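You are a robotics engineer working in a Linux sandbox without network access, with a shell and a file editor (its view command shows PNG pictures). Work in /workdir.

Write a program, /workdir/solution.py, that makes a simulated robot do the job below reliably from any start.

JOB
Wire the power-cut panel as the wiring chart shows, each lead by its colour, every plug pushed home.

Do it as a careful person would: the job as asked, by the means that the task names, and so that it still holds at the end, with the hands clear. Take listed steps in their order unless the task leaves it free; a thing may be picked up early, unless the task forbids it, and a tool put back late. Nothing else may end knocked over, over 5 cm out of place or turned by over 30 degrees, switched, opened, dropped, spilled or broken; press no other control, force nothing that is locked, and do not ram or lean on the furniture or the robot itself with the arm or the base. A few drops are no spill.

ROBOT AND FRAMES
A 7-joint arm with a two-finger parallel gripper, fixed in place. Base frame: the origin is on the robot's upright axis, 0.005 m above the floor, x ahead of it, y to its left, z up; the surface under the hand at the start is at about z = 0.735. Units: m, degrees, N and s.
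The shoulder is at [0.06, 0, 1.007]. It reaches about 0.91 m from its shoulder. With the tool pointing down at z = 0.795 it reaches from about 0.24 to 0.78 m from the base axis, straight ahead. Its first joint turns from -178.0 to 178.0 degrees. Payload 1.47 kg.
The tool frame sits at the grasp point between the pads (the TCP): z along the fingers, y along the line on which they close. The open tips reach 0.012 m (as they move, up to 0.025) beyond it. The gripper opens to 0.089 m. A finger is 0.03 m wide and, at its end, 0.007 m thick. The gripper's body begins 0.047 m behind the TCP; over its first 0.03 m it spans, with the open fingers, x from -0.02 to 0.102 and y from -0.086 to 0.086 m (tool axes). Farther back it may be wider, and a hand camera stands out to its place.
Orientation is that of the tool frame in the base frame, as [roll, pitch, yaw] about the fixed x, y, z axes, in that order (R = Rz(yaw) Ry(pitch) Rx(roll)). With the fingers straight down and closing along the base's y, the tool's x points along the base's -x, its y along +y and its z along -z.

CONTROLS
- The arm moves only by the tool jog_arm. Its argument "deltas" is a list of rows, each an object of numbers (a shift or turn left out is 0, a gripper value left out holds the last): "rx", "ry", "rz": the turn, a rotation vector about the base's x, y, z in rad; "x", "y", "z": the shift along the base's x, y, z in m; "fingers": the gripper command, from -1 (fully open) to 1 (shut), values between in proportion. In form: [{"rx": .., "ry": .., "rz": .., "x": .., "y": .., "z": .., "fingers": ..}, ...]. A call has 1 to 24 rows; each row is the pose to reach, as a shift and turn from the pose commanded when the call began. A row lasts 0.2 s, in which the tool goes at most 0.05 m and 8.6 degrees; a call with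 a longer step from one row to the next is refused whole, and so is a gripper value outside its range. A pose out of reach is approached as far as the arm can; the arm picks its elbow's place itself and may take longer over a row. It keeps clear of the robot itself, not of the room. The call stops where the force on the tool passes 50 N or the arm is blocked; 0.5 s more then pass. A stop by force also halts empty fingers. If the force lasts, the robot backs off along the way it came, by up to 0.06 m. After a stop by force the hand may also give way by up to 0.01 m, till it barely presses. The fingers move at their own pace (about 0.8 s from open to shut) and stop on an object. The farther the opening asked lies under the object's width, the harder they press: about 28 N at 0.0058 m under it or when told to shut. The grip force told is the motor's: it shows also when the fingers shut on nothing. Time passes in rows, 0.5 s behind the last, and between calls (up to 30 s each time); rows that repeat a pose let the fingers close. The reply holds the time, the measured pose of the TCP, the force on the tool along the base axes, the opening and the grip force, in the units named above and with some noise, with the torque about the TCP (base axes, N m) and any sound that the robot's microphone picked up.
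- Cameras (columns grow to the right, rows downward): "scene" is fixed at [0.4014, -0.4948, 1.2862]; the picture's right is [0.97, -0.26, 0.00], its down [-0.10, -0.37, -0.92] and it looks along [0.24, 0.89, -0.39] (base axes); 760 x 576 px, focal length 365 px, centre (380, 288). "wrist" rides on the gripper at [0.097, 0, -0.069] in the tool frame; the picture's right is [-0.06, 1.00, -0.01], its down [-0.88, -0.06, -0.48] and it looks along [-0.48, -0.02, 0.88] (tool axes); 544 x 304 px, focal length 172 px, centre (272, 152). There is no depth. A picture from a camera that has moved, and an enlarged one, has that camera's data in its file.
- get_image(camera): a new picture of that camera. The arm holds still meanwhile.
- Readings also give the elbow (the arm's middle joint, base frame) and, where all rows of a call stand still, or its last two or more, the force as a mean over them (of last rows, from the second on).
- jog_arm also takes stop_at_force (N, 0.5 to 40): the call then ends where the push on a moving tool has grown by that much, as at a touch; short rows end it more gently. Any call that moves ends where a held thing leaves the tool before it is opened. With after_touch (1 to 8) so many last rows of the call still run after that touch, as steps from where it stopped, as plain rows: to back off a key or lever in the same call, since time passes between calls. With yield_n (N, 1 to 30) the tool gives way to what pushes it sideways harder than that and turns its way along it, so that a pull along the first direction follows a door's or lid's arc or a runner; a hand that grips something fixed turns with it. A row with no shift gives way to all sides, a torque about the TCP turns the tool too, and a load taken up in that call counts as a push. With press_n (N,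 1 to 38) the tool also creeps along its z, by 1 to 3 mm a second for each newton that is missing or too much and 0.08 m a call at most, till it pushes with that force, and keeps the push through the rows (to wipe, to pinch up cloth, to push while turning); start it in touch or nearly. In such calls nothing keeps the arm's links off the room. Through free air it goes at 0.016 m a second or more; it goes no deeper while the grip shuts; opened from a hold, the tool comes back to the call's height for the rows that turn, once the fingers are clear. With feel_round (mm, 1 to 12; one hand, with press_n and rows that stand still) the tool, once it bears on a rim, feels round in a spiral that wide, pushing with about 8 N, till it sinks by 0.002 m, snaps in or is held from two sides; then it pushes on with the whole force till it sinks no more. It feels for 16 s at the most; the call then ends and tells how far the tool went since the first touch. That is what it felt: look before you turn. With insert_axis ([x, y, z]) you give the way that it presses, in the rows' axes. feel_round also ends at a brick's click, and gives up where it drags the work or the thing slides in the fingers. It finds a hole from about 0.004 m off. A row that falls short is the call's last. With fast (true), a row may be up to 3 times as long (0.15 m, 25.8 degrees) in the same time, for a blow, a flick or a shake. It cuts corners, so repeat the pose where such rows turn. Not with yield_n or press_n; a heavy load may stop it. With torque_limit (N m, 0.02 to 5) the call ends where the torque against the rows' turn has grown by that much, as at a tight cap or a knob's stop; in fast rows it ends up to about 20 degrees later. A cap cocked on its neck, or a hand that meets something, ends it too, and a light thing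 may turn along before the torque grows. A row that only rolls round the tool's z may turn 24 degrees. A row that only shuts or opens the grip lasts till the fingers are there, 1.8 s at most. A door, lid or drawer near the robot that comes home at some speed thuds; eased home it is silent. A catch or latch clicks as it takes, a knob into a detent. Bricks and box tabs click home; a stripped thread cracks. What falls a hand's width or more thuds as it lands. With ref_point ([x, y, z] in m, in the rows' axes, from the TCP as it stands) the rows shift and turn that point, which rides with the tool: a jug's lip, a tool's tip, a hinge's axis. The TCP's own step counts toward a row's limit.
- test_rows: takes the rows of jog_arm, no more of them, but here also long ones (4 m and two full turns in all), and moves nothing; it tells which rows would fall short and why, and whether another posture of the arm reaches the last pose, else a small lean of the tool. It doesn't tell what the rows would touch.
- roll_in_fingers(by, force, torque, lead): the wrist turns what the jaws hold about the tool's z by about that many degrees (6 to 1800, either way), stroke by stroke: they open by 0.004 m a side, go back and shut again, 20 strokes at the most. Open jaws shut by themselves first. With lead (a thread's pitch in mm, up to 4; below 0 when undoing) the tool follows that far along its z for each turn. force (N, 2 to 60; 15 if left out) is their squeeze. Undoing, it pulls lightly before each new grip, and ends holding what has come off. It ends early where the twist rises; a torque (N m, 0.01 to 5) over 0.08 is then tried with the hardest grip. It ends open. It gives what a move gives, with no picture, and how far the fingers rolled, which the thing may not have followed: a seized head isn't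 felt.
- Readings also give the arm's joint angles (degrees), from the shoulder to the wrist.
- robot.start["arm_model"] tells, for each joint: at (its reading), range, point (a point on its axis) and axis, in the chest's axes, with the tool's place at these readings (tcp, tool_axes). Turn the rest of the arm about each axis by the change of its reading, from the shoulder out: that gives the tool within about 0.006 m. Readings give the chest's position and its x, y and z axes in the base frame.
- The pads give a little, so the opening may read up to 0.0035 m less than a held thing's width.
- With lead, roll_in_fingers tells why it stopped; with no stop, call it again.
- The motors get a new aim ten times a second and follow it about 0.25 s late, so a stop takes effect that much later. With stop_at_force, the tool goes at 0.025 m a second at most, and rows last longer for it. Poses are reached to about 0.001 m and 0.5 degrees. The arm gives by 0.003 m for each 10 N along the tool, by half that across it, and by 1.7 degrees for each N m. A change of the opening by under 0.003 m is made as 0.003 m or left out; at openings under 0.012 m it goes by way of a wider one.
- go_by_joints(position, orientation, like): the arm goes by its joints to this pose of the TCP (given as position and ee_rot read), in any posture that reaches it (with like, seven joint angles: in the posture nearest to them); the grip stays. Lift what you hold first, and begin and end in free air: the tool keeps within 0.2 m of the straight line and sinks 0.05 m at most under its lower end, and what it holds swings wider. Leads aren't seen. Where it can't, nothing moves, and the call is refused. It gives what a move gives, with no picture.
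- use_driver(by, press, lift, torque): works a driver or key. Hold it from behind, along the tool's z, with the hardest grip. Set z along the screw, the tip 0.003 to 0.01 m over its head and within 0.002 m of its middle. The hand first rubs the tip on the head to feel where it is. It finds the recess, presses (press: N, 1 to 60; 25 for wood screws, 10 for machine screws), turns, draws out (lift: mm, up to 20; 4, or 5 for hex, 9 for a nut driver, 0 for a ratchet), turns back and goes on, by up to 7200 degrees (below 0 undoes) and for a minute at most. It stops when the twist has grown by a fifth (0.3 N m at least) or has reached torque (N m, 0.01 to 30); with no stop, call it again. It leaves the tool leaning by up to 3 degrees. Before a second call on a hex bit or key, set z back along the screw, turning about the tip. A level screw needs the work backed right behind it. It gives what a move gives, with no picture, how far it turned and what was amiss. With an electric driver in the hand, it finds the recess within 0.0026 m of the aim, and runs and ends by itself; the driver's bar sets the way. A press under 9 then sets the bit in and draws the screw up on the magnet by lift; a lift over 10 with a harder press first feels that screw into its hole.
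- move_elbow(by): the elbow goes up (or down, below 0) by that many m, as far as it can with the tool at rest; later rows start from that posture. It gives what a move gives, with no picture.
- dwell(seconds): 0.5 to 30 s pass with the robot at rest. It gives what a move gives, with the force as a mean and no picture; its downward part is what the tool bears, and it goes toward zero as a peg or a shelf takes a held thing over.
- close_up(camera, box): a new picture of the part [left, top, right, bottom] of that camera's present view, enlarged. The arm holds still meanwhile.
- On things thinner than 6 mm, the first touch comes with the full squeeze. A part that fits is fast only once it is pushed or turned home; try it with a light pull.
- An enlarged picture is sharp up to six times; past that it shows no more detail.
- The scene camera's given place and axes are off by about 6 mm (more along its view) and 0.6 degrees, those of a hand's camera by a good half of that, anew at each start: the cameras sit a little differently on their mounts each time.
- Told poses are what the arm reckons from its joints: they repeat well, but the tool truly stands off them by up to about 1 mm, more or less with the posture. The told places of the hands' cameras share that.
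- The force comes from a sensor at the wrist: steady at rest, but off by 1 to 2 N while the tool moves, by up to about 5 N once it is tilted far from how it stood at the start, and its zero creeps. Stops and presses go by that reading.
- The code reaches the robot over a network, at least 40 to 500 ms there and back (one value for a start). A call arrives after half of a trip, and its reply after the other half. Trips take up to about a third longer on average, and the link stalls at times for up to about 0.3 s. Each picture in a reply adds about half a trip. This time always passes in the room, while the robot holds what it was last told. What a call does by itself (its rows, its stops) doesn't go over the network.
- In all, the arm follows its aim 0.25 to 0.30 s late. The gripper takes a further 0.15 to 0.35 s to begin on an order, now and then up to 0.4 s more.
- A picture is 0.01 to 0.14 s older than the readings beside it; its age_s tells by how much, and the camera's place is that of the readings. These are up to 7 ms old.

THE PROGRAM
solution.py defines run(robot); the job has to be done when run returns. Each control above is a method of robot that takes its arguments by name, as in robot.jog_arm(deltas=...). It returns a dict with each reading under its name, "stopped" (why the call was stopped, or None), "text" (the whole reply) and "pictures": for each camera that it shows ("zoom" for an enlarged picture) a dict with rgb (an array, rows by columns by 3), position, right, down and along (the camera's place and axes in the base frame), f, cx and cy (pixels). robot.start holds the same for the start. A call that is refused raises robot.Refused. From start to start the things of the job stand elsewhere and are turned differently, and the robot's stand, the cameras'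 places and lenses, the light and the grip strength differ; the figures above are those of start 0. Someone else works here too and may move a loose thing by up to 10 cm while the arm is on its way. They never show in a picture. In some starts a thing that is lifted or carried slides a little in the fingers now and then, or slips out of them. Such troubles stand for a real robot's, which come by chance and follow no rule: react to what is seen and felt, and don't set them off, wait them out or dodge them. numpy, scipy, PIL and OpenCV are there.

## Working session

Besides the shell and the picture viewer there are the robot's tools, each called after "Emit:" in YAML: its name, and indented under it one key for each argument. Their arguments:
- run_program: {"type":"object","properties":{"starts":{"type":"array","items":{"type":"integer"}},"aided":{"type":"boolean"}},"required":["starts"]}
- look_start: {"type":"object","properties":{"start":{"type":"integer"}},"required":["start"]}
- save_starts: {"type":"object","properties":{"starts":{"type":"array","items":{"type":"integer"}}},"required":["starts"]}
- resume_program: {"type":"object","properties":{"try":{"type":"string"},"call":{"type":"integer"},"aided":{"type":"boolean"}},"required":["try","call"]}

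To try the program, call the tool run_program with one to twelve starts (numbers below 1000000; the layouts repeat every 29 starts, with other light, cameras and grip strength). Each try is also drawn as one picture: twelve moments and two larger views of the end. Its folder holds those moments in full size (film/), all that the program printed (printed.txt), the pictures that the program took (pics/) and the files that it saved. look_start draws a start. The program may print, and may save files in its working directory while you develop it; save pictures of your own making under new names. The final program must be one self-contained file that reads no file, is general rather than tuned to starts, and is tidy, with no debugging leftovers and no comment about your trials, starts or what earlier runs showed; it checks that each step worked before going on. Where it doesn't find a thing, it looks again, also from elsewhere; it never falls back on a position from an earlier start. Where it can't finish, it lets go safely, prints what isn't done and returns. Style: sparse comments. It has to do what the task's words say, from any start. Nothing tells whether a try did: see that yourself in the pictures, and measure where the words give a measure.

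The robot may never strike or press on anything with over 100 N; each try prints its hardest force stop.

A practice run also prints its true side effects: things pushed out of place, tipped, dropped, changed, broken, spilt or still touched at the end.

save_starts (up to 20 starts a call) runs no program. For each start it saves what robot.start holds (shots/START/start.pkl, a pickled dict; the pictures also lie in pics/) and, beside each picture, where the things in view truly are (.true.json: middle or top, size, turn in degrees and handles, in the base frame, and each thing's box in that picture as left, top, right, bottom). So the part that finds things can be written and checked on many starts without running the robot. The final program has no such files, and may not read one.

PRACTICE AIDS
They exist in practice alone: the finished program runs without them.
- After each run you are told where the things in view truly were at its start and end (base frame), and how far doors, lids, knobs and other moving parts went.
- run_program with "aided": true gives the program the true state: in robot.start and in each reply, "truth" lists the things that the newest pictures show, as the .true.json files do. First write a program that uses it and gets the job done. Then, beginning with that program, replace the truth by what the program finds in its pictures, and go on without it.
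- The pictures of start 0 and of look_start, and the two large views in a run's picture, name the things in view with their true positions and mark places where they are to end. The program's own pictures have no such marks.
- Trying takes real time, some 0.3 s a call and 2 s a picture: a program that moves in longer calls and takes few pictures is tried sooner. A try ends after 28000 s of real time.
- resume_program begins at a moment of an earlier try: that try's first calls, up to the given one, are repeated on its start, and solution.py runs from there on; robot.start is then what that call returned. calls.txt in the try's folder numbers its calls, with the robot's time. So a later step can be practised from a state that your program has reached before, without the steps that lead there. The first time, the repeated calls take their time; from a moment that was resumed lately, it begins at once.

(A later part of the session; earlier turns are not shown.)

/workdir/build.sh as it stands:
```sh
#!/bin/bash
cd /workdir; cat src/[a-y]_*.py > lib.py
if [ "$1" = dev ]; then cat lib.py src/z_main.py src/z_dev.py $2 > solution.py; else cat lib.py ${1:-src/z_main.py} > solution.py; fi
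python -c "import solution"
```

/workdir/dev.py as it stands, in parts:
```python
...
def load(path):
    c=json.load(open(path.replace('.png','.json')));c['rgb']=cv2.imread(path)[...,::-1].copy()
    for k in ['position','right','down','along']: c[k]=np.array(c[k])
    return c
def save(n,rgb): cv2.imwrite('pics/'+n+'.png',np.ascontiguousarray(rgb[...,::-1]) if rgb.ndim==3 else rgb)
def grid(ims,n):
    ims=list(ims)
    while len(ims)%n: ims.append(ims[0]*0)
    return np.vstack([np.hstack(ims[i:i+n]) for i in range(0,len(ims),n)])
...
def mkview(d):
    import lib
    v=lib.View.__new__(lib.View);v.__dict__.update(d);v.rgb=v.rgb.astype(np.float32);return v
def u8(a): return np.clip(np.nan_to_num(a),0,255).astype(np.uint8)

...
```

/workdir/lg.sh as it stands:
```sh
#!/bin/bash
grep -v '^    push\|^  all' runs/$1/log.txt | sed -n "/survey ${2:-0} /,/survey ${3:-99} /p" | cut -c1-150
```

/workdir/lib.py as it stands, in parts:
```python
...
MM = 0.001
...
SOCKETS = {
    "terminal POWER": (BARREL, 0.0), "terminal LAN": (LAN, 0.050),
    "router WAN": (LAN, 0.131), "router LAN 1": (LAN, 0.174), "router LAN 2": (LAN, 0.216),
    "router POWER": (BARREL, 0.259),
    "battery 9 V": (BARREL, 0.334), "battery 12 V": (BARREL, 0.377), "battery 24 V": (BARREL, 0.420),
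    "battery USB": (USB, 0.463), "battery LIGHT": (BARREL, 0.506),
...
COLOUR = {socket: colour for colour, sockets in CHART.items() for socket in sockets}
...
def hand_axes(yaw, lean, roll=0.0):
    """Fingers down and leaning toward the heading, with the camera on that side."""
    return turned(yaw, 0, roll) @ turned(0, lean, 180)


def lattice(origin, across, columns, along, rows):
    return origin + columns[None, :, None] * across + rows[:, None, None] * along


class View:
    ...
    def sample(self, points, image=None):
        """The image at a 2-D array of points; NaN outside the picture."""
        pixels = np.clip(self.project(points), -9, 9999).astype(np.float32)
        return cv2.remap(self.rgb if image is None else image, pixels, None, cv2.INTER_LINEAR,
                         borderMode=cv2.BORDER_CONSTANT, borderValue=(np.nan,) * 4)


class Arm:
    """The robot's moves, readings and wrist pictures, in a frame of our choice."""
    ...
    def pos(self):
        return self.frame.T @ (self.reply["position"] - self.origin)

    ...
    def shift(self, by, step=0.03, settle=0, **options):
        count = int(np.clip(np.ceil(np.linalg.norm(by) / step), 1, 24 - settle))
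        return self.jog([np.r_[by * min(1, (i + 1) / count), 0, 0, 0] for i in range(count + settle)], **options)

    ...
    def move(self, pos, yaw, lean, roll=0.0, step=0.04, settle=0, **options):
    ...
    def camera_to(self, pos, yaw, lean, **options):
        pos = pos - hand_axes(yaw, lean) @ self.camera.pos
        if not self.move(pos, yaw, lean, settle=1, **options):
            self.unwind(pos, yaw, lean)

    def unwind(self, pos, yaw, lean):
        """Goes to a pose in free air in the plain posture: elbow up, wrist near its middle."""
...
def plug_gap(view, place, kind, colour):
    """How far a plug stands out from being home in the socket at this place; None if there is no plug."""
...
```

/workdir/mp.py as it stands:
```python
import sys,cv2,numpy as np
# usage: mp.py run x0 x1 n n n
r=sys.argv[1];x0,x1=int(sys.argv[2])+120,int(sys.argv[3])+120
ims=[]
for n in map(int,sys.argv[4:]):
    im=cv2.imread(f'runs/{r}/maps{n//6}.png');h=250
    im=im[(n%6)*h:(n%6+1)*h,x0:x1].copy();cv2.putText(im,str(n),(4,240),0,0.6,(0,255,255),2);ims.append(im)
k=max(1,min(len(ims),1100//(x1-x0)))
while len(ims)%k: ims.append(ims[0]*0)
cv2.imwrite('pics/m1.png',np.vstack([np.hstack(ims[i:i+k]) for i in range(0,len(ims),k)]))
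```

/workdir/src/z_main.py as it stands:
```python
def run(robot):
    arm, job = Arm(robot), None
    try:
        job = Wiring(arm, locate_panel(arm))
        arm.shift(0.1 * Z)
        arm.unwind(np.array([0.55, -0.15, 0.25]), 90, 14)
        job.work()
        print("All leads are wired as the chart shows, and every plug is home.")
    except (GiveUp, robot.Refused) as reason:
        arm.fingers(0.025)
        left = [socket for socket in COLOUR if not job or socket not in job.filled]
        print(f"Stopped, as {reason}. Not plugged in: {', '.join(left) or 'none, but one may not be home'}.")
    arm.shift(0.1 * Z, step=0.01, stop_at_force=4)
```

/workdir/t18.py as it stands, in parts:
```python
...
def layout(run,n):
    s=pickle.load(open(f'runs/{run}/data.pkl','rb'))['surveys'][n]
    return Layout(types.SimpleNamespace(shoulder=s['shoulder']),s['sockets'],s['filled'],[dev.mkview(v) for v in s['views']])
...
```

```bash
cd /workdir; ls runs | tail -10; ls runs/018_start16 runs/018_start12 2>&1 | head -40; du -sh runs; df -h . | tail -1; ./lg.sh 018_start16 8 | head -150
```

```text
017_start15
017_start16
018_start10
018_start12
018_start14
018_start15
018_start16
018_start3
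018_start6
018_start9
runs/018_start12:
chart.png
pics
printed.txt
solution.py

runs/018_start16:
calls.txt
chart.png
data.pkl
film
film.png
log.txt
maps0.png
maps1.png
maps2.png
maps3.png
maps4.png
pics
printed.txt
solution.py
2.1G	runs
/dev/vda        252G  3.7G   78G   5% /
--- survey 8 call 281 bluL:4.4 whiL:0.5 blaR
wire bluL blue15(234,-45,217;0.58) pinned
  clear to [557 -162 26] 167 plug [227 -45 0]
  take [583 -147 26] [132 0 0] True dz -0.2 o 3.3 call 287
--- survey 9 call 300 bluL:4.4 whiL:0.4 blaR:0.3
wire bluL blue15(234,-44,217;0.54) pinned
  clear to [509 -116 28] 145 plug [213 -49 0]
  take [539 -116 28] [110 14 0] True dz 0.2 o 2.6 call 306
--- survey 10 call 319 whiL bluL:5.4 blaR
wire whiL white17(436,-168,172;0.93) 
  take [442 -169 28] [171 8 0] True dz -0.0 o 16.8 call 325
  press home 14 N lean 7.8
--- survey 11 call 347 bluL:5.5 blaR
wire bluL blue15(299,-31,213;0.74) pinned
  clear to [272 -89 30] -3 plug [271 -82 0]
  take [302 -37 30] [32 0 14] True dz 0.2 o 16.5 call 353
--- survey 12 call 366 bluL:4.1 blaR:0.4
wire bluL blue15(270,-81,205;0.80) pinned
  clear to [378 -114 30] -26 plug [277 -70 0]
  take [378 -54 30] [9 28 0] True dz -0.3 o 2.6 call 372
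--- survey 13 call 385 bluL:3.3 blaR:0.5
wire blaR black12(397,-76,34;0.80) 
  take [393 -80 31] [34 8 0] True dz -0.1 o 12.9 call 391
  press home 14 N lean 8.1
--- survey 14 call 413 bluL:5.5
wire bluL blue15(284,-116,220;0.60) pinned
  clear to [478 -179 26] 172 plug [346 -138 0]
  take [408 -58 26] [207 0 0] True dz -0.0 o 2.3 call 419
--- survey 15 call 432 bluL:5.3
wire bluL blue15(463,-211,232;0.00) 
  clear to [430 -147 26] 37 plug [395 -164 0]
  take [482 -177 26] [72 0 0] True dz -0.2 o 2.6 call 438
--- survey 16 call 451 bluL:4.9
wire bluL blue15(459,-208,-54;0.00) pinned
  clear to [387 -103 26] 99 plug [406 -157 0]
  take [474 -153 26] [64 0 0] True dz -0.0 o 2.6 call 457
--- survey 17 call 470 bluL:3.2
wire bluL blue15(364,-187,-70;0.86) pinned
  take [362 -182 31] [-70 8 0] True dz 0.1 o 14.9 call 476
  held [ 0.5 -0.6  0.3] (90, 87, 16)
  press home 15 N lean 9.3
  inspect redL 1.0
  inspect yelL 1.0
  inspect yelR 0.3
  inspect bluL 0.3
  inspect blaL 1.5
  inspect redR 1.0
  inspect blaR 0.3
  inspect whiL None
  inspect greL 0.0
  inspect whiR 0.3
  inspect bluR -0.3
--- survey 18 call 521 whiL:1.0
wire whiL white17(463,-3,63;0.00) 
  take [461 -25 28] [86 8 0] True dz 0.9 o 16.8 call 527
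      ! row 2: touch8 [461 -25 29] [-2.2 -0.3 -0.2]
      ! row 2: touch6 [461 -25 29] [-1.8 -1.1 -0.1]
  put_down
--- survey 19 call 539 whiL:1.0
wire whiL white17(463,-3,62;0.00) 
  clear to [454 -181 26] 126 plug [440 -145 0]
      ! row 5: touch5 [455 -41 62] [-0.4 -0.3  0.9]
  take [454 -41 26] [91 0 0] False dz 36.7 o 13.2 call 544
--- survey 20 call 554 whiL:1.0
wire whiL white17(463,-3,69;0.00) 
  clear to [442 -83 28] 108 plug [448 -29 0]
      ! row 9: touch5 [456 -56 55] [-0.3  0.1 -0.3]
  take [457 -57 28] [108 14 0] False dz 26.3 o 13.2 call 559
--- survey 21 call 569 whiL:1.0
wire whiL white17(449,-3,105;0.00) 
  take [463 -26 32] [83 14 0] True dz 0.5 o 16.8 call 575
      ! row 2: touch8 [460 -26 33] [-2.7  0.7 -0.2]
      ! row 2: touch6 [460 -26 33] [-2.9 -0.4  0.2]
  put_down
--- survey 22 call 587 whiL:1.0
wire whiL white17(463,-3,63;0.00) 
  clear: relaxed
  clear to [452 -181 26] 121 plug [440 -144 0]
      ! row 8: touch5 [453 -41 58] [-0.7 -1.2  2.2]
  take [452 -41 26] [86 0 0] False dz 32.2 o 13.2 call 592
--- survey 23 call 602 whiL
wire whiL white17(455,-14,86;0.62) 
  clear: relaxed
  clear to [500 -151 26] 175 plug [415 -117 0]
      ! row 15: touch5 [500 -91 31] [-0.8  0.8  2. ]
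  take [500 -91 26] [140 0 0] False dz 5.5 o 13.2 call 607
--- survey 24 call 617 whiL
wire whiL white17(455,-13,82;0.53) 
  clear: relaxed
  clear to [452 -154 25] 139 plug [431 -120 0]
      ! row 15: touch5 heard: pop [453 -53 30] [-0.2 -0.8  1.6]
  take [452 -54 25] [104 0 0] False dz 4.8 o 12.5 call 622
--- survey 25 call 632 whiL
wire whiL white17(450,-28,80;0.78) 
  take [450 -35 31] [80 8 0] True dz 0.8 o 16.8 call 638
  held [ 0.3 -0.2  1. ] (90, 83, 15)
  press home 26 N lean 10.1
  inspect redL 0.8
  inspect yelL 0.8
  inspect yelR 0.0
  inspect bluL 0.0
  inspect blaL 1.3
  inspect redR 0.8
  inspect blaR 0.0
  inspect whiL 0.5
  inspect greL -0.3
  inspect whiR 0.3
  inspect bluR -0.5
```

```bash
cd /workdir && for k in 12 14 15 6; do ls runs/018_start$k/pics | wc -l; ls -t runs/018_start$k/pics | head -2; cat runs/018_start$k/printed.txt; done; python mp.py 018_start16 100 650 0 7 8 9 10 11 12 13 14 15 17 18
```

```text
176
000_scene.json
000_scene.png
394
000_scene.json
000_scene.png
444
000_scene.json
000_scene.png
140
000_scene.json
000_scene.png
```

View /workdir/pics/m1.png

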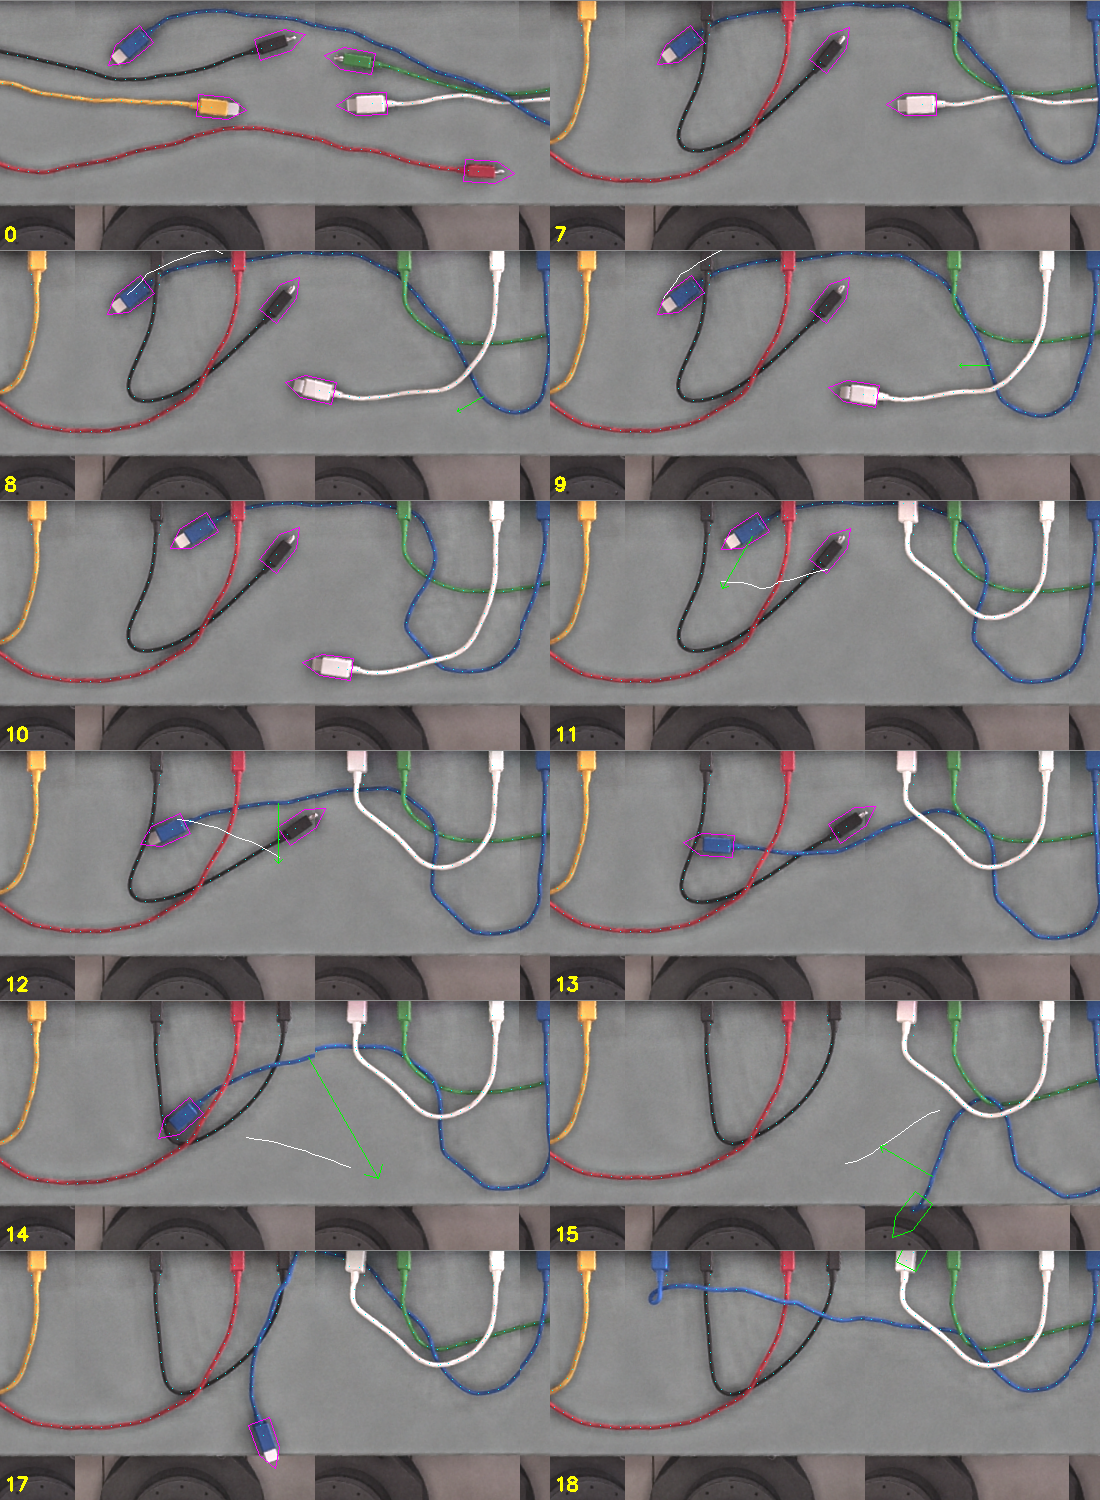

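```bash
cd /workdir && for k in 12 14 15 6; do ls -l --time-style=full-iso runs/018_start$k/pics | grep png | sed -n '3p' | cut -c24-; ls -l --time-style=full-iso runs/018_start$k/pics | grep png | tail -7 | cut -c24-; echo; done; for k in 16 3 9 10; do ls -l --time-style=full-iso runs/018_start$k/pics | grep png | tail -1 | cut -c24-; done; cat dev.py
```

```text
t 222875 1970-01-01 00:00:00.000000000 +0000 002_wrist.png
t 213641 1970-01-01 00:00:00.000000000 +0000 373_wrist.png
t 190898 1970-01-01 00:00:00.000000000 +0000 385_zoom.png
t 203082 1970-01-01 00:00:00.000000000 +0000 387_zoom.png
t 213497 1970-01-01 00:00:00.000000000 +0000 389_zoom.png
t 205501 1970-01-01 00:00:00.000000000 +0000 391_zoom.png
t 189728 1970-01-01 00:00:00.000000000 +0000 393_zoom.png
t 214703 1970-01-01 00:00:00.000000000 +0000 404_wrist.png

t 273326 1970-01-01 00:00:00.000000000 +0000 002_wrist.png
t 259742 1970-01-01 00:00:00.000000000 +0000 680_zoom.png
t 260626 1970-01-01 00:00:00.000000000 +0000 682_zoom.png
t 258723 1970-01-01 00:00:00.000000000 +0000 684_zoom.png
t 262867 1970-01-01 00:00:00.000000000 +0000 686_zoom.png
t 265842 1970-01-01 00:00:00.000000000 +0000 688_zoom.png
t 261390 1970-01-01 00:00:00.000000000 +0000 690_zoom.png
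t 260598 1970-01-01 00:00:00.000000000 +0000 692_zoom.png

t 231702 1970-01-01 00:00:00.000000000 +0000 003_wrist.png
t 224037 1970-01-01 00:00:00.000000000 +0000 725_zoom.png
t 214080 1970-01-01 00:00:00.000000000 +0000 727_zoom.png
t 223313 1970-01-01 00:00:00.000000000 +0000 729_zoom.png
t 223540 1970-01-01 00:00:00.000000000 +0000 740_zoom.png
t 232051 1970-01-01 00:00:00.000000000 +0000 742_zoom.png
t 222694 1970-01-01 00:00:00.000000000 +0000 745_zoom.png
t 215186 1970-01-01 00:00:00.000000000 +0000 747_zoom.png

t 244390 1970-01-01 00:00:00.000000000 +0000 003_wrist.png
t 243860 1970-01-01 00:00:00.000000000 +0000 283_wrist.png
t 227088 1970-01-01 00:00:00.000000000 +0000 296_zoom.png
t 232254 1970-01-01 00:00:00.000000000 +0000 298_zoom.png
t 233061 1970-01-01 00:00:00.000000000 +0000 300_zoom.png
t 227752 1970-01-01 00:00:00.000000000 +0000 302_zoom.png
t 222334 1970-01-01 00:00:00.000000000 +0000 304_zoom.png
t 241993 1970-01-01 00:00:00.000000000 +0000 315_wrist.png

t 226770 1970-01-01 00:00:00.000000000 +0000 741_zoom.png
t 178757 1970-01-01 00:00:00.000000000 +0000 871_zoom.png
t 181316 1970-01-01 00:00:00.000000000 +0000 488_zoom.png
t 223557 1970-01-01 00:00:00.000000000 +0000 996_zoom.png
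import json,pickle,numpy as np,cv2
from scipy.spatial.transform import Rotation as Ro
np.set_printoptions(precision=4,suppress=True,linewidth=200)
def proj(c,P):
    d=np.asarray(P,float)-c['position']
    z=d@np.array(c['along'])
    return np.stack([c['cx']+c['f']*(d@np.array(c['right']))/z,c['cy']+c['f']*(d@np.array(c['down']))/z],-1),z
def ray(c,u,v):
    return np.array(c['along'])+np.array(c['right'])*(u-c['cx'])/c['f']+np.array(c['down'])*(v-c['cy'])/c['f']
def back(c,u,v,z):
    d=ray(c,u,v);p=np.array(c['position']);return p+d*(z-p[2])/d[2]
def ortho(c,o,ex,ey,w,h,res):
    X,Y=np.meshgrid(np.arange(w)*res,np.arange(h)*res)
    P=np.array(o)+X[...,None]*np.array(ex)+Y[...,None]*np.array(ey)
    uv,z=proj(c,P);uv[z<0.01]=-1e4
    uv=uv.astype(np.float32)-0.5
    return cv2.remap(np.ascontiguousarray(c['rgb']),uv[...,0],uv[...,1],cv2.INTER_CUBIC)
def start(i): return pickle.load(open(f'shots/{i}/start.pkl','rb'))
def truth(i):
    out=[]
    for cam in ['scene','wrist']:
        for t in json.load(open(f'shots/{i}/pics/000_{cam}.true.json'))['things']:
            if not any(t['name']==o['name'] and t['centre']==o['centre'] for o in out): out.append(t)
    return out
def load(path):
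    c=json.load(open(path.replace('.png','.json')));c['rgb']=cv2.imread(path)[...,::-1].copy()
    for k in ['position','right','down','along']: c[k]=np.array(c[k])
    return c
def save(n,rgb): cv2.imwrite('pics/'+n+'.png',np.ascontiguousarray(rgb[...,::-1]) if rgb.ndim==3 else rgb)
def grid(ims,n):
    ims=list(ims)
    while len(ims)%n: ims.append(ims[0]*0)
    return np.vstack([np.hstack(ims[i:i+n]) for i in range(0,len(ims),n)])
def hd(y): return np.array([np.cos(np.radians(y)),np.sin(np.radians(y)),0])
Z=np.array([0,0,1.])
def mkview(d):
    import lib
    v=lib.View.__new__(lib.View);v.__dict__.update(d);v.rgb=v.rgb.astype(np.float32);return v
def u8(a): return np.clip(np.nan_to_num(a),0,255).astype(np.uint8)

def dataset(f):
    """tops in the refined panel frame (z=0 at true table), truth plugs in that frame"""
    import lib,re
    d=pickle.load(open(f,'rb'));u,s=pickle.load(open('sock.pkl','rb'))[f]
    k=int(re.search(r'start(\d+)',f).group(1))
    tr=[t for t in truth(k) if 'plug' in t['name']]
    tz=np.median([t['foot_top_z'][0] for t in tr])
    o=u[0].copy();yaw=np.degrees(np.arctan2(u[1,1],u[1,0]))
    sh=o[2]-(tz-d['origin'][2]);o[2]=tz-d['origin'][2]
    tops=[mkview(v).reframe(o,lib.turned(yaw)) for v in d['tops']]
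    O=d['origin']+d['frame']@o;F=d['frame']@lib.turned(yaw)
    fy=np.degrees(np.arctan2(F[1,0],F[0,0]))
    pl=[]
    for t in tr:
        y=t['yaw']+90-fy;c=F.T@(np.array(t['centre'])-O)
        tip=t['size'][2]-0.038
        pl.append((t['name'].split()[0],c+hd(y)*(0.01-tip)/2,lib.wrap(y),t['size'][:2]))
    return k,tops,pl,sh
```

```bash
cd /workdir && python -c "
import dev,cv2,numpy as np
fs=['018_start12/pics/404_wrist','018_start12/pics/393_zoom','018_start6/pics/315_wrist','018_start6/pics/304_zoom','018_start14/pics/692_zoom','018_start15/pics/747_zoom']
dev.save('m1',dev.grid([cv2.resize(cv2.imread('runs/'+f+'.png')[...,::-1],(544,304)) for f in fs],2))
"; ls runs/018_start10/pics | sort -n | tail -2; tail -3 runs/018_start10/calls.txt | cut -c1-200;  ls -l --time-style=full-iso runs/018_start*/solution.py
```

```text
1347_zoom.json
1347_zoom.png
1274 2842.6 s close_up
1275 2845.5 s jog_arm
1276 2850.5 s jog_arm
-rw-r--r-- 1 agent agent 61322 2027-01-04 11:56:06.247651153 +0000 runs/018_start10/solution.py
-rw-r--r-- 1 agent agent 61322 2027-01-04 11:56:05.166115183 +0000 runs/018_start12/solution.py
-rw-r--r-- 1 agent agent 61322 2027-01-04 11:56:03.614431279 +0000 runs/018_start14/solution.py
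-rw-r--r-- 1 agent agent 61322 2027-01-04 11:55:42.330885412 +0000 runs/018_start15/solution.py
-rw-r--r-- 1 agent agent 61322 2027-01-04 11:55:42.126427279 +0000 runs/018_start16/solution.py
-rw-r--r-- 1 agent agent 61322 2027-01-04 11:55:41.337429682 +0000 runs/018_start3/solution.py
-rw-r--r-- 1 agent agent 61322 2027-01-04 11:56:06.393871554 +0000 runs/018_start6/solution.py
-rw-r--r-- 1 agent agent 61322 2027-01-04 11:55:42.958159113 +0000 runs/018_start9/solution.py
```

View /workdir/pics/m1.png

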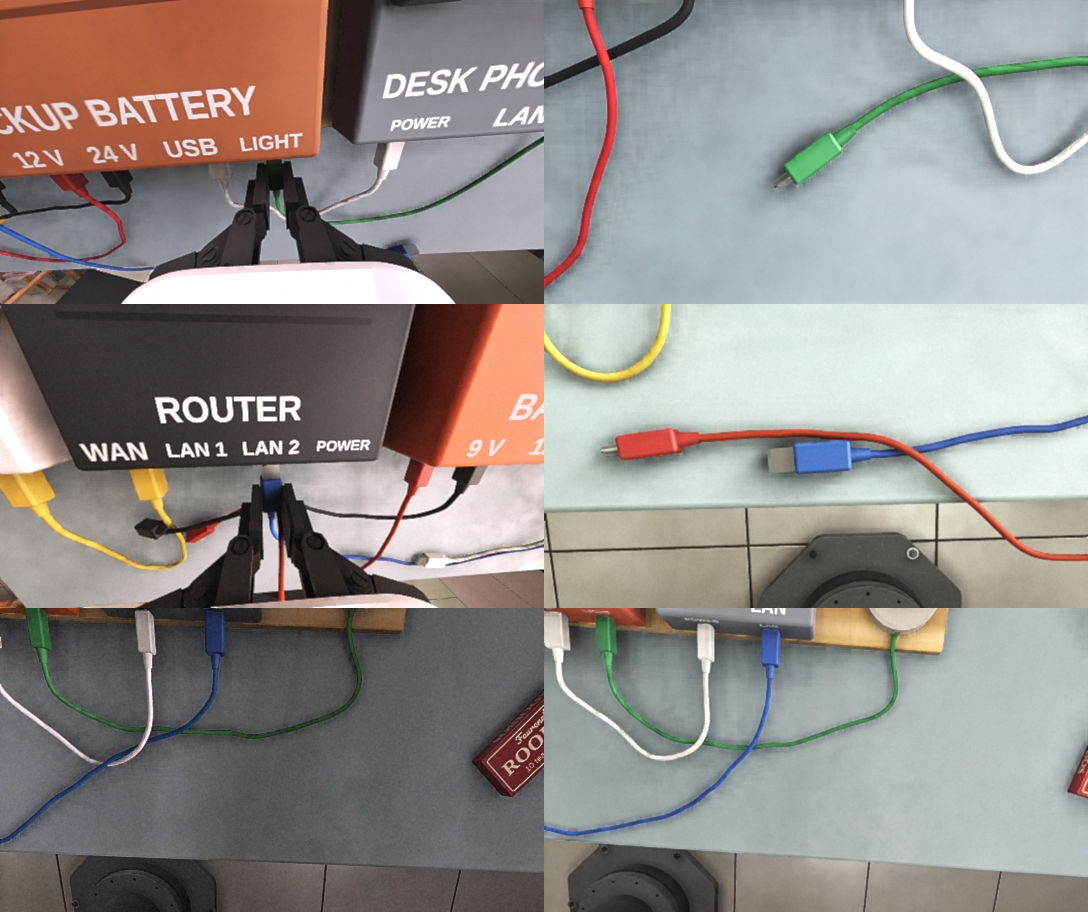

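```bash
cd /workdir && for k in 12 14 15 6; do ls runs/018_start$k/pics | grep png | sort -n | tail -12 | tr '\n' ' '; echo; done; cat runs/018_start14/pics/692_zoom.json | head -c 600; ./lg.sh 018_start3 5 18
```

```text
354_zoom.png 356_zoom.png 358_zoom.png 360_zoom.png 362_zoom.png 373_wrist.png 385_zoom.png 387_zoom.png 389_zoom.png 391_zoom.png 393_zoom.png 404_wrist.png 
669_zoom.png 671_zoom.png 673_zoom.png 676_zoom.png 678_zoom.png 680_zoom.png 682_zoom.png 684_zoom.png 686_zoom.png 688_zoom.png 690_zoom.png 692_zoom.png 
715_zoom.png 717_zoom.png 719_zoom.png 721_zoom.png 723_zoom.png 725_zoom.png 727_zoom.png 729_zoom.png 740_zoom.png 742_zoom.png 745_zoom.png 747_zoom.png 
263_zoom.png 265_zoom.png 268_zoom.png 270_zoom.png 272_zoom.png 283_wrist.png 296_zoom.png 298_zoom.png 300_zoom.png 302_zoom.png 304_zoom.png 315_wrist.png 
{"position": [0.5898, -0.0544, 1.1382], "right": [0.6245, -0.781, -0.0066], "down": [-0.7283, -0.5853, 0.3562], "along": [-0.2821, -0.2176, -0.9344], "f": 372.0, "cx": 269.3, "cy": 295.5, "age_s": 0.094}--- survey 5 call 191 blaL:2.6 redL:3.9 whiL:1.7 greL:1.1 whiR bluR
wire blaL black12(-14,-2,180;0.00) pinned
  clear to [277 -152 26] 210 plug [-10 -1 0]
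      ! row 16: touch5 [262 -126 25] [-0.6 -0.6  0.1]
  take [262 -126 26] [175 0 0] True dz -0.2 o 3.4 call 197
--- survey 6 call 210 whiL:1.6 redL:1.6 greL:1.0 whiR bluR blaL:1.5
wire whiL white17(540,-18,172;0.89) 
  clear to [703 -99 28] 22 plug [568 -99 0]
  take [673 -47 28] [-13 14 0] True dz 0.0 o 3.0 call 216
--- survey 7 call 229 redL:1.5 greL whiL:0.6 whiR bluR blaL:1.5
wire redL red12(107,-162,212;0.82) 
  take [113 -160 31] [211 8 0] True dz 0.6 o 12.2 call 235
  press missed 17 N lean 8.5
  press missed 14 N lean 8.0
  press missed 16 N lean 8.2
  press missed 16 N lean 8.2
  press missed 16 N lean 7.4
  press missed 16 N lean 8.1
  press missed 14 N lean 8.1
      ! row 14: touch4 [-0 -106 32] [-0.1 -0.8  0. ]
  put_down
  inspect redL None
--- survey 8 call 314 blaL:2.9 greL whiL:0.6 whiR:0.3 redL bluR
wire blaL black12(99,-4,173;0.00) pinned
  clear to [366 -182 30] 177 plug [158 -64 0]
  take [280 -132 30] [177 28 0] True dz -0.1 o 2.7 call 320
--- survey 9 call 333 blaL:2.1 greL whiL:0.6 whiR redL bluR
wire blaL black12(226,-125,151;0.65) 
  clear to [287 -124 26] 123 plug [265 -79 0]
  take [272 -150 26] [158 0 0] True dz 0.2 o 3.0 call 339
--- survey 10 call 352 greL whiL:0.6 whiR:0.3 blaL redL bluR
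wire greL green12(472,-87,209;0.83) 
  take [478 -84 31] [211 8 0] True dz 0.5 o 12.2 call 358
  press home 9 N lean 7.9
--- survey 11 call 380 whiL:1.8 blaL redL whiR bluR
wire whiL white17(570,-82,180;0.91) 
  take [577 -84 31] [178 8 0] True dz 0.8 o 16.7 call 386
  press home 22 N lean 10.9
--- survey 12 call 409 blaL redL whiR bluR
wire whiR white12(666,-124,2;0.85) 
  take [660 -125 28] [3 8 0] True dz 0.7 o 12.2 call 415
  press home 13 N lean 8.7
--- survey 13 call 437 blaL redL bluR
wire redL red12(-12,-93,132;0.86) 
  take [-6 -98 31] [133 8 0] True dz 0.1 o 12.2 call 443
  press home 22 N lean 7.9
--- survey 14 call 467 blaL:1.0 bluR
wire bluR blue15(688,-169,15;0.85) 
  take [680 -172 29] [16 14 0] True dz 0.3 o 14.8 call 473
  press home 15 N lean 15.9
--- survey 15 call 497 blaL:1.3
wire blaL black12(228,-55,119;0.83) 
  clear to [431 -98 26] 72 plug [268 -94 0]
  take [345 -148 26] [72 0 0] True dz -0.3 o 2.7 call 503
      ! row 12: touch4 [431 -97 135] [-2.1 -0.6 -2.5]
--- survey 16 call 519 blaL:1.2
wire blaL black12(315,-39,118;0.57) 
  clear: relaxed
  clear: NONE
--- survey 17 call 529 blaL:1.2
wire blaL black12(315,-39,118;0.61) 
  clear: relaxed
  clear: NONE
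--- survey 18 call 539 blaL:1.2
```

```bash
cd /workdir && ./lg.sh 018_start3 0 5 | grep -v take | cut -c1-110; python mp.py 018_start3 -100 450 0 1 2 3 4 5 7 8 10 13 15 16
```

```text
--- survey 0 call 40 yelL yelR:1.1 blaR bluL:0.4 redR:1.3 whiL:1.8 greL:1.1 redL blaL:1.4 whiR bluR
      ! row 14: touch2 [291 -165 27] [-0.2 -0.4  0.2]
wire yelL yellow15(-9,-104,178;0.81) 
  press home 15 N lean 8.8
--- survey 1 call 75 yelR:1.1 blaR bluL:0.4 redR:1.5 whiL:1.8 greL:1.1 redL:0.3 blaL:1.4 whiR bluR
wire yelR yellow15(255,-107,27;0.83) 
  press home 16 N lean 7.6
--- survey 2 call 104 blaR bluL:0.9 redR:1.0 whiL:1.7 greL:1.1 redL:0.3 blaL:1.4 whiR bluR
wire blaR black12(372,-79,-32;0.85) 
  press home 10 N lean 7.7
--- survey 3 call 132 bluL:0.6 redR:1.0 whiL:1.7 redL:0.3 blaL:2.6 greL:1.1 whiR bluR
wire bluL blue15(72,-178,196;0.84) 
  press home 17 N lean 6.1
--- survey 4 call 162 redR:1.0 whiL:1.7 redL:0.3 blaL:2.9 greL:1.1 whiR bluR
wire redR red12(627,-145,14;0.85) 
  press home 20 N lean 8.0
--- survey 5 call 191 blaL:2.6 redL:3.9 whiL:1.7 greL:1.1 whiR bluR
```

View /workdir/pics/m1.png

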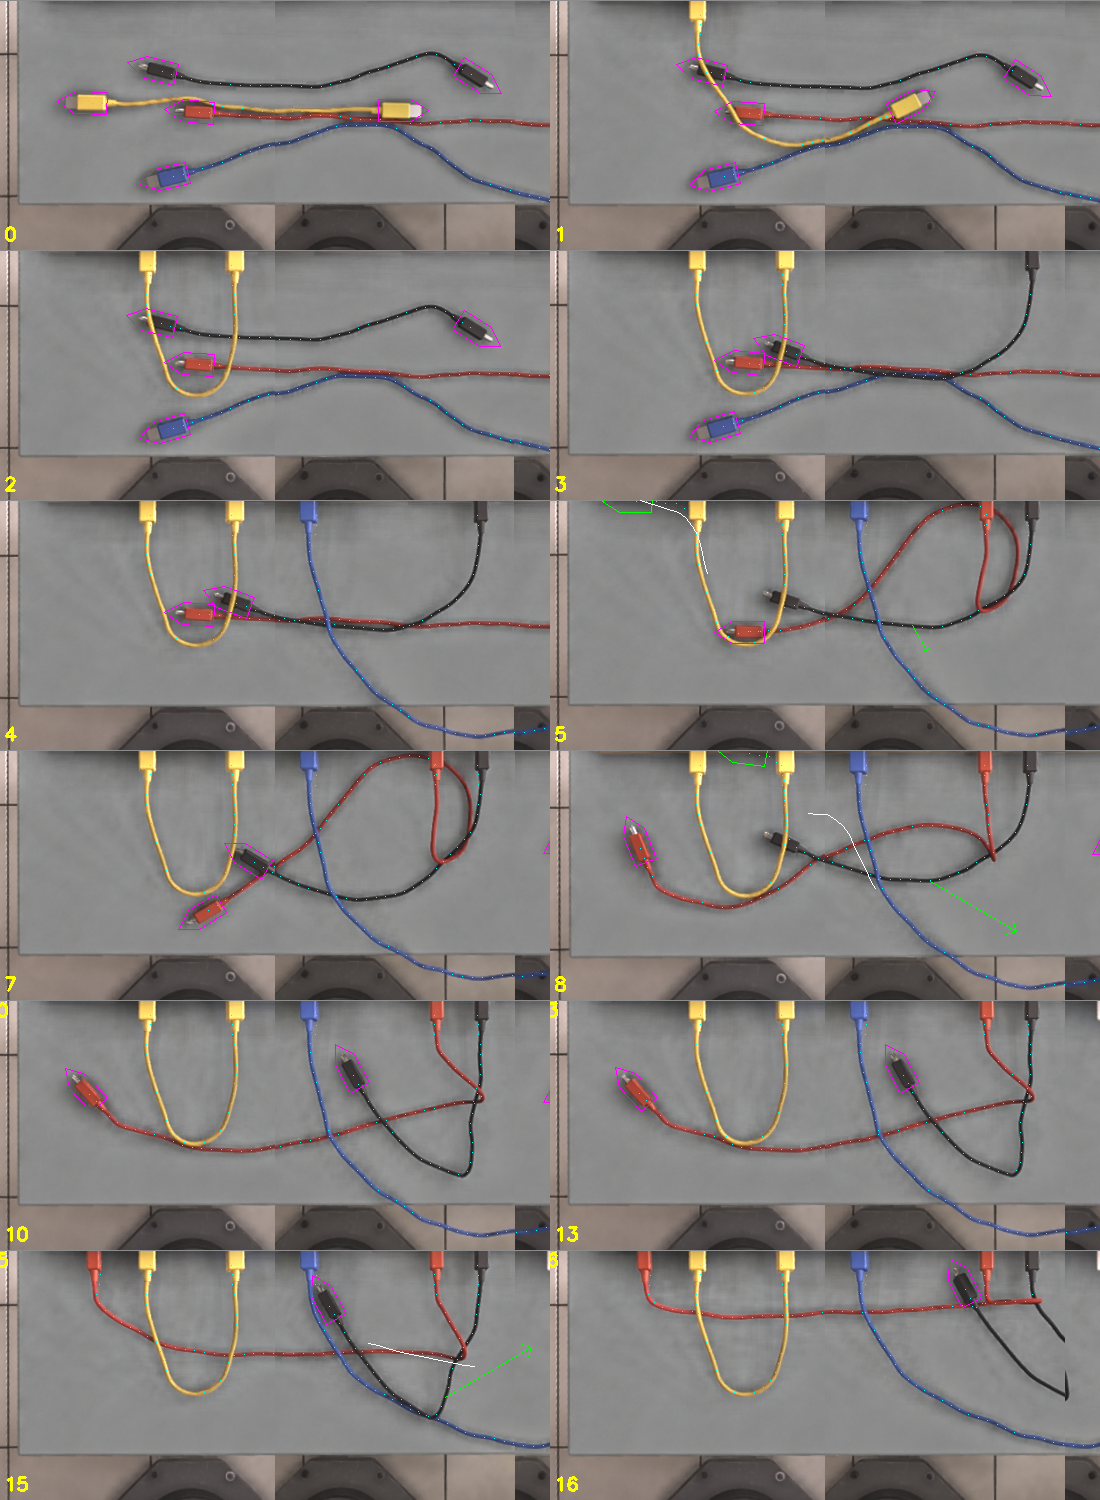

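```bash
cd /workdir && ./lg.sh 018_start10 0 16 | grep -v 'survey\|press home' | cut -c1-100; python mp.py 018_start10 -100 450 0 1 2 3 4 5 10 11 12 13
```

```text
      ! row 10: touch2 [330 -115 30] [0.1 0.1 0.3]
wire yelL yellow15(-14,-134,196;0.73) 
  clear to [41 -96 26] 168 plug [3 -84 0]
  take [26 -122 26] [203 0 0] True dz -0.3 o 3.3 call 51
wire blaR black12(410,-77,-31;0.80) 
  take [406 -75 28] [-33 8 0] True dz -0.2 o 12.0 call 70
wire yelL yellow15(-1,-90,170;0.73) 
  take [8 -90 28] [169 8 0] True dz -0.0 o 14.7 call 98
  held [-0.7 -1.8  0.1] (91, 87, 16)
wire blaL black12(174,-70,139;0.76) 
  take [181 -73 28] [139 8 0] True dz 0.2 o 12.0 call 129
  held [-0.9  0.4  0.8] (91, 87, 14)
wire yelR yellow15(265,-96,26;0.78) 
  clear to [168 -115 26] 29 plug [204 -97 0]
  take [228 -115 26] [29 0 0] True dz 0.3 o 3.3 call 158
wire yelR yellow15(238,-116,27;0.81) 
  take [236 -119 28] [27 8 0] True dz -0.0 o 14.7 call 177
  held [-1.3  1.7  0.3] (91, 87, 16)
wire redR red12(533,-131,4;0.77) 
  take [530 -132 28] [4 8 0] True dz 0.6 o 12.0 call 207
wire greL green12(454,-43,158;0.82) 
  take [462 -47 28] [158 8 0] True dz 0.6 o 12.0 call 237
wire whiR white12(824,-71,22;0.90) 
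  take [812 -78 30] [20 26 0] True dz 1.2 o 12.0 call 265
  held [-0.7  2.4 -0. ] (91, 90, 12)
wire whiL white17(506,-141,142;0.93) 
  take [512 -146 31] [141 8 0] True dz 0.5 o 16.8 call 293
  held [-0.3  2.3 -0. ] (91, 89, 11)
wire bluL blue15(132,-117,141;0.67) 
  clear to [544 -180 26] 180 plug [259 -148 0]
  take [404 -180 26] [180 0 0] True dz 0.6 o 2.7 call 321
wire bluL blue15(262,-166,150;0.75) 
  take [267 -173 31] [148 8 0] True dz 0.2 o 14.7 call 340
wire redL red12(122,-173,152;0.77) pinned
  clear to [-18 -174 27] 116 plug [-17 -173 0]
  take [122 -174 27] [152 0 0] True dz 0.8 o 12.0 call 370
      short [91 1 0] [175.6, -75.2, -91.1, 130.3, -79.3, 79.6, 18.0]
wire redL red12(74,-178,141;0.76) 
  take [80 -179 31] [140 8 0] True dz -0.5 o 12.0 call 389
wire bluR blue15(764,-150,6;0.83) 
  take [761 -153 28] [6 8 0] True dz 0.1 o 14.7 call 419
  inspect redL 1.0
  inspect yelL 1.5
  inspect yelR 0.8
  inspect bluL 1.0
  inspect blaL 0.8
  inspect redR 7.3
  take [333 -30 56] [90 8 0] True dz 0.5 o 12.0 call 451
  held [ 0.7  8.2 -1.8] (90, 91, 13)
  press stuck 39 N lean 6.1
  inspect blaR 1.3
  inspect whiL 2.0
  inspect greL 6.3
  take [505 -29 56] [90 8 0] True dz -0.4 o 12.0 call 478
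  press stuck 38 N lean 3.9
  inspect whiR 2.5
  take [591 -25 56] [90 8 0] True dz 0.1 o 12.3 call 499
  press stuck 40 N lean 8.0
  inspect bluR 1.0
  inspect redL 0.8
  inspect yelL 1.3
  inspect yelR 1.5
  inspect bluL 1.8
  inspect blaL 1.0
  inspect redR 8.0
  take [333 -30 56] [90 8 0] True dz 0.3 o 12.0 call 539
  press stuck 39 N lean 2.1
  inspect blaR 1.8
  inspect whiL 2.2
  take [462 -25 57] [90 8 0] True dz 0.4 o 17.1 call 563
  press stuck 39 N lean 7.0
      ! row 2: touch4 [462 -17 65] [ 1.4 -1.4  0.3]
  inspect greL 4.0
  take [505 -26 56] [90 8 0] True dz 0.4 o 12.0 call 587
  press stuck 41 N lean 6.4
  inspect whiR None
  inspect bluR 1.8
```

View /workdir/pics/m1.png

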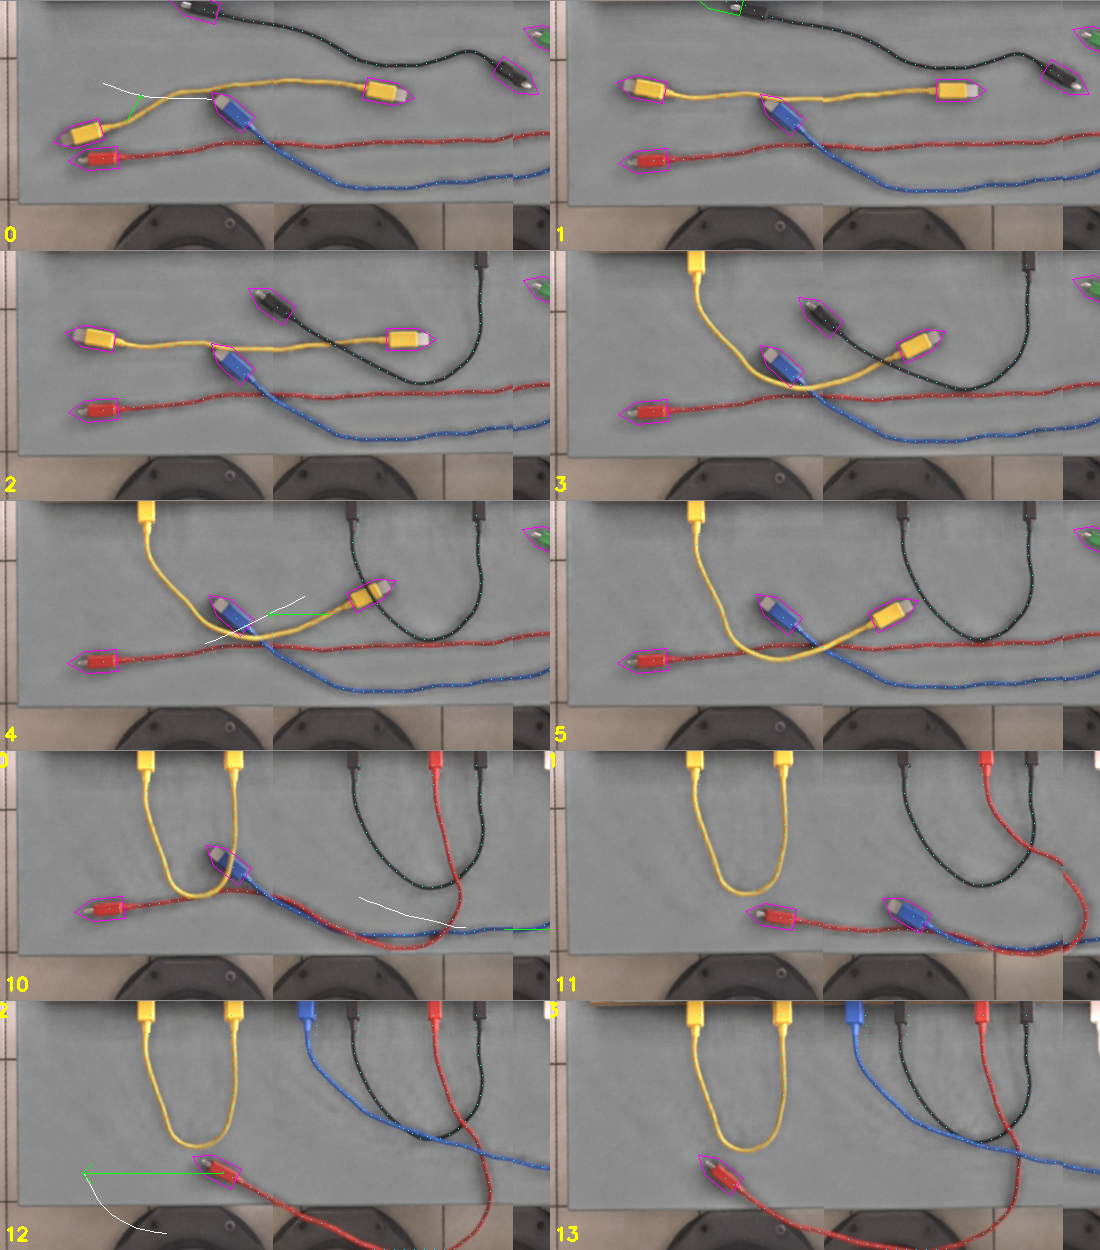

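```bash
cd /workdir && cat > t19.py <<'E'
import dev,pickle,sys
from lib import *
ims=[]
for run in sys.argv[1:]:
    d=pickle.load(open(f'runs/{run}/data.pkl','rb'))['inspect']
    for so,place,v in d[:11]:
        v=dev.mkview(v)
        im=dev.u8(v.sample(lattice(place,X,np.arange(-25,25,0.5)*MM,-Y,np.arange(-15,55,0.5)*MM)))
        g=plug_gap(v,place,SOCKETS[so][0],COLOUR[so])
        for y in (30,30+56): im[y,:12]=im[y,-12:]=(0,255,255)
        cv2.putText(im,'None' if g is None else '%.1f'%(g*1e3),(2,135),0,0.4,(255,255,0))
        ims.append(im)
dev.save('m1',np.vstack([dev.grid(ims,11),np.pad(np.hstack([d[7][2]['rgb'],d[5][2]['rgb']]),((0,0),(0,12),(0,0)))]))
E
python t19.py 018_start9 018_start16 018_start10; grep -c refused runs/018_*/log.txt; grep '^  all' runs/018_start10/log.txt | head -14 | sed 's/.*}//'
```

```text
runs/018_start10/log.txt:0
runs/018_start16/log.txt:0
runs/018_start3/log.txt:0
runs/018_start9/log.txt:0
 [18.5, -34.3, 50.3, 128.4, 26.7, 62.9, -0.7]
 [15.8, 26.6, -18.5, 73.5, 20.7, 74.5, -62.2]
 [19.1, -33.8, 49.6, 127.6, 25.9, 63.5, -0.1]
 [38.2, 35.8, -55.6, 71.8, 42.3, 82.2, -72.4]
 [35.4, 33.8, -50.0, 71.9, 38.6, 80.6, -70.8]
 [16.1, 26.6, -19.0, 73.5, 21.3, 74.5, -62.3]
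 [-41.9, 49.6, 79.2, 71.9, -41.6, 81.7, -30.5]
 [-3.2, 25.7, 7.8, 73.9, 8.7, 72.6, -56.0]
 [19.5, -33.9, 49.2, 127.8, 25.5, 63.4, 0.0]
 [19.4, -33.9, 49.3, 127.8, 25.8, 63.4, -0.4]
 [19.5, -34.3, 49.1, 128.0, 26.1, 63.1, -0.4]
 [115.6, 113.3, -159.1, 120.6, 97.5, 150.3, -36.3]
 [3.5, 25.4, -1.3, 74.2, 12.7, 72.7, -58.1]
 [139.6, -70.1, -73.9, 69.6, -70.5, 98.3, -21.4]
```

View /workdir/pics/m1.png

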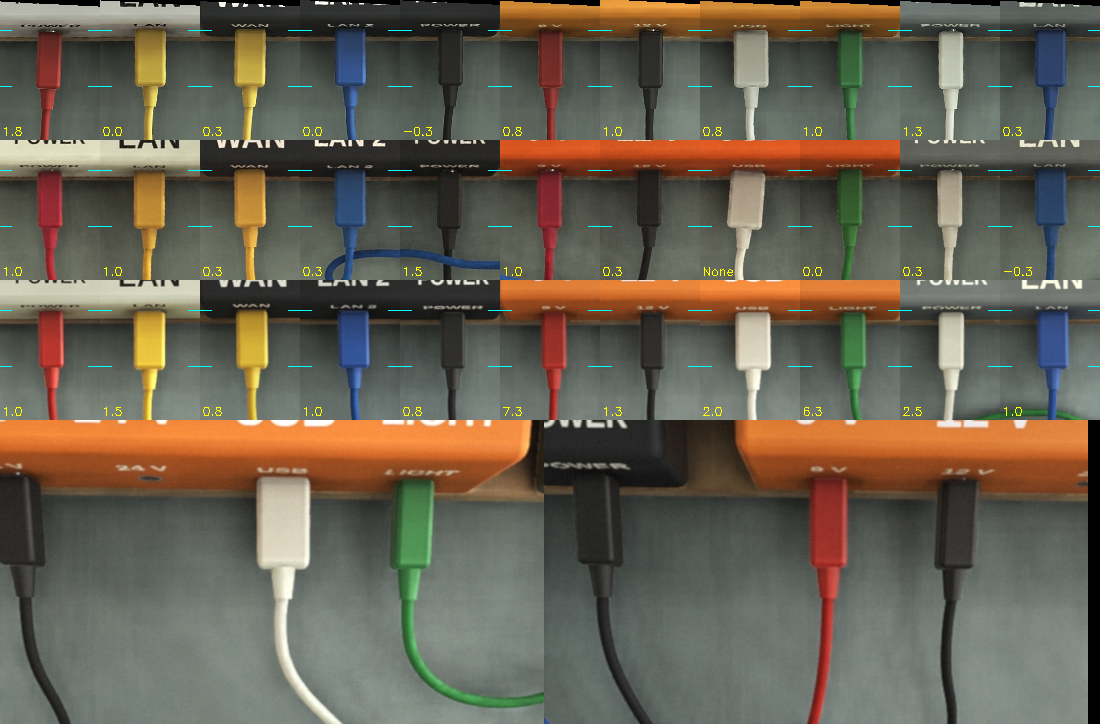

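```bash
cd /workdir && cat src/z_exp3.py && python - <<'E'
import pickle
d=pickle.load(open('runs/018_start10/data.pkl','rb'))
print(d['frame']['origin'],d['frame']['frame'],d['surveys'][0]['shoulder'])
open('src/z_exp4.py','w').write('''
def run(robot):
    arm = Arm(robot); arm.origin, arm.frame = np.array(%r), np.array(%r)
    def J(t): print(t, np.round(arm.pos*1000), np.round(arm.reply['joint angles']))
    arm.unwind(np.array([0.55, -0.15, 0.25]), 90, 14); J('u')
    for spot, yaw, to, yaw2 in (((122,-174),152,(-18,-174),116), ((404,-180),180,(544,-180),180)):
      for mode in (0, 1):
        s = np.r_[spot, 0] * MM
        arm.unwind(s + 0.23 * Z - hand_axes(90, 18) @ arm.camera.pos, 90, 18); J('closer')
        if mode: arm.unwind(s + 0.17 * Z, yaw, 0); J('unw')
        arm.move(s + 0.11 * Z, yaw, 0); J('hover')
        arm.move(s + 0.07 * Z, yaw, 0); J('down')
        arm.move(np.r_[to, 70] * MM, yaw2, 0, step=0.01, stop_at_force=8); J('there')
        arm.shift(0.13 * Z, step=0.01); J('up')
        for x in (0.06, 0.29, 0.54, 0.70)[::1 if arm.pos[0] < 0.35 else -1]:
            arm.camera_to(np.array([x, -0.11, 0.39]), 90, 14); J('sv')
''' % (d['frame']['origin'],d['frame']['frame']))
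E
./build.sh src/z_exp4.py
```

```text
np.set_printoptions(precision=1, suppress=True, linewidth=200)
def run(robot):
    robot.start["pictures"] = robot.get_image(camera="wrist")["pictures"]
    arm = Arm(robot)
    arm.origin, arm.frame = np.array([418.2, 497.8, 748.7]) * MM, turned(-53.5)
    ims = []
    def snap():
        ims.append(arm.look(arm.pos, 2).rgb[:, 100:444, ::-1].astype(np.uint8))
        print(arm.pos * 1000, arm.force, arm.opening, str(arm.reply['stopped'])[:30])
    snap()
    arm.shift((0.12 - arm.pos[2]) * Z, step=0.015); snap()
    arm.shift((0.22 - arm.pos[2]) * Z, step=0.01, stop_at_force=4); snap()
    pull = arm.force * [1, 1, 0]
    arm.shift((0.09 - arm.pos[2]) * Z, step=0.01); snap()
    arm.shift(0.03 * pull / np.linalg.norm(pull), step=0.01); snap()
    arm.shift((0.22 - arm.pos[2]) * Z, step=0.01, stop_at_force=4); snap()
    cv2.imwrite('v.png', np.vstack([np.hstack(ims[:3]), np.hstack(ims[3:])]))
    print([k for k in arm.reply])
[0.20375648329771356, 0.601384484114281, 0.7397] [[0.843105612593456, 0.5377480134909038, 0.0], [-0.5377480134909038, 0.843105612593456, 0.0], [0.0, 0.0, 1.0]] [ 0.20196902 -0.58435864  0.27228655]
```

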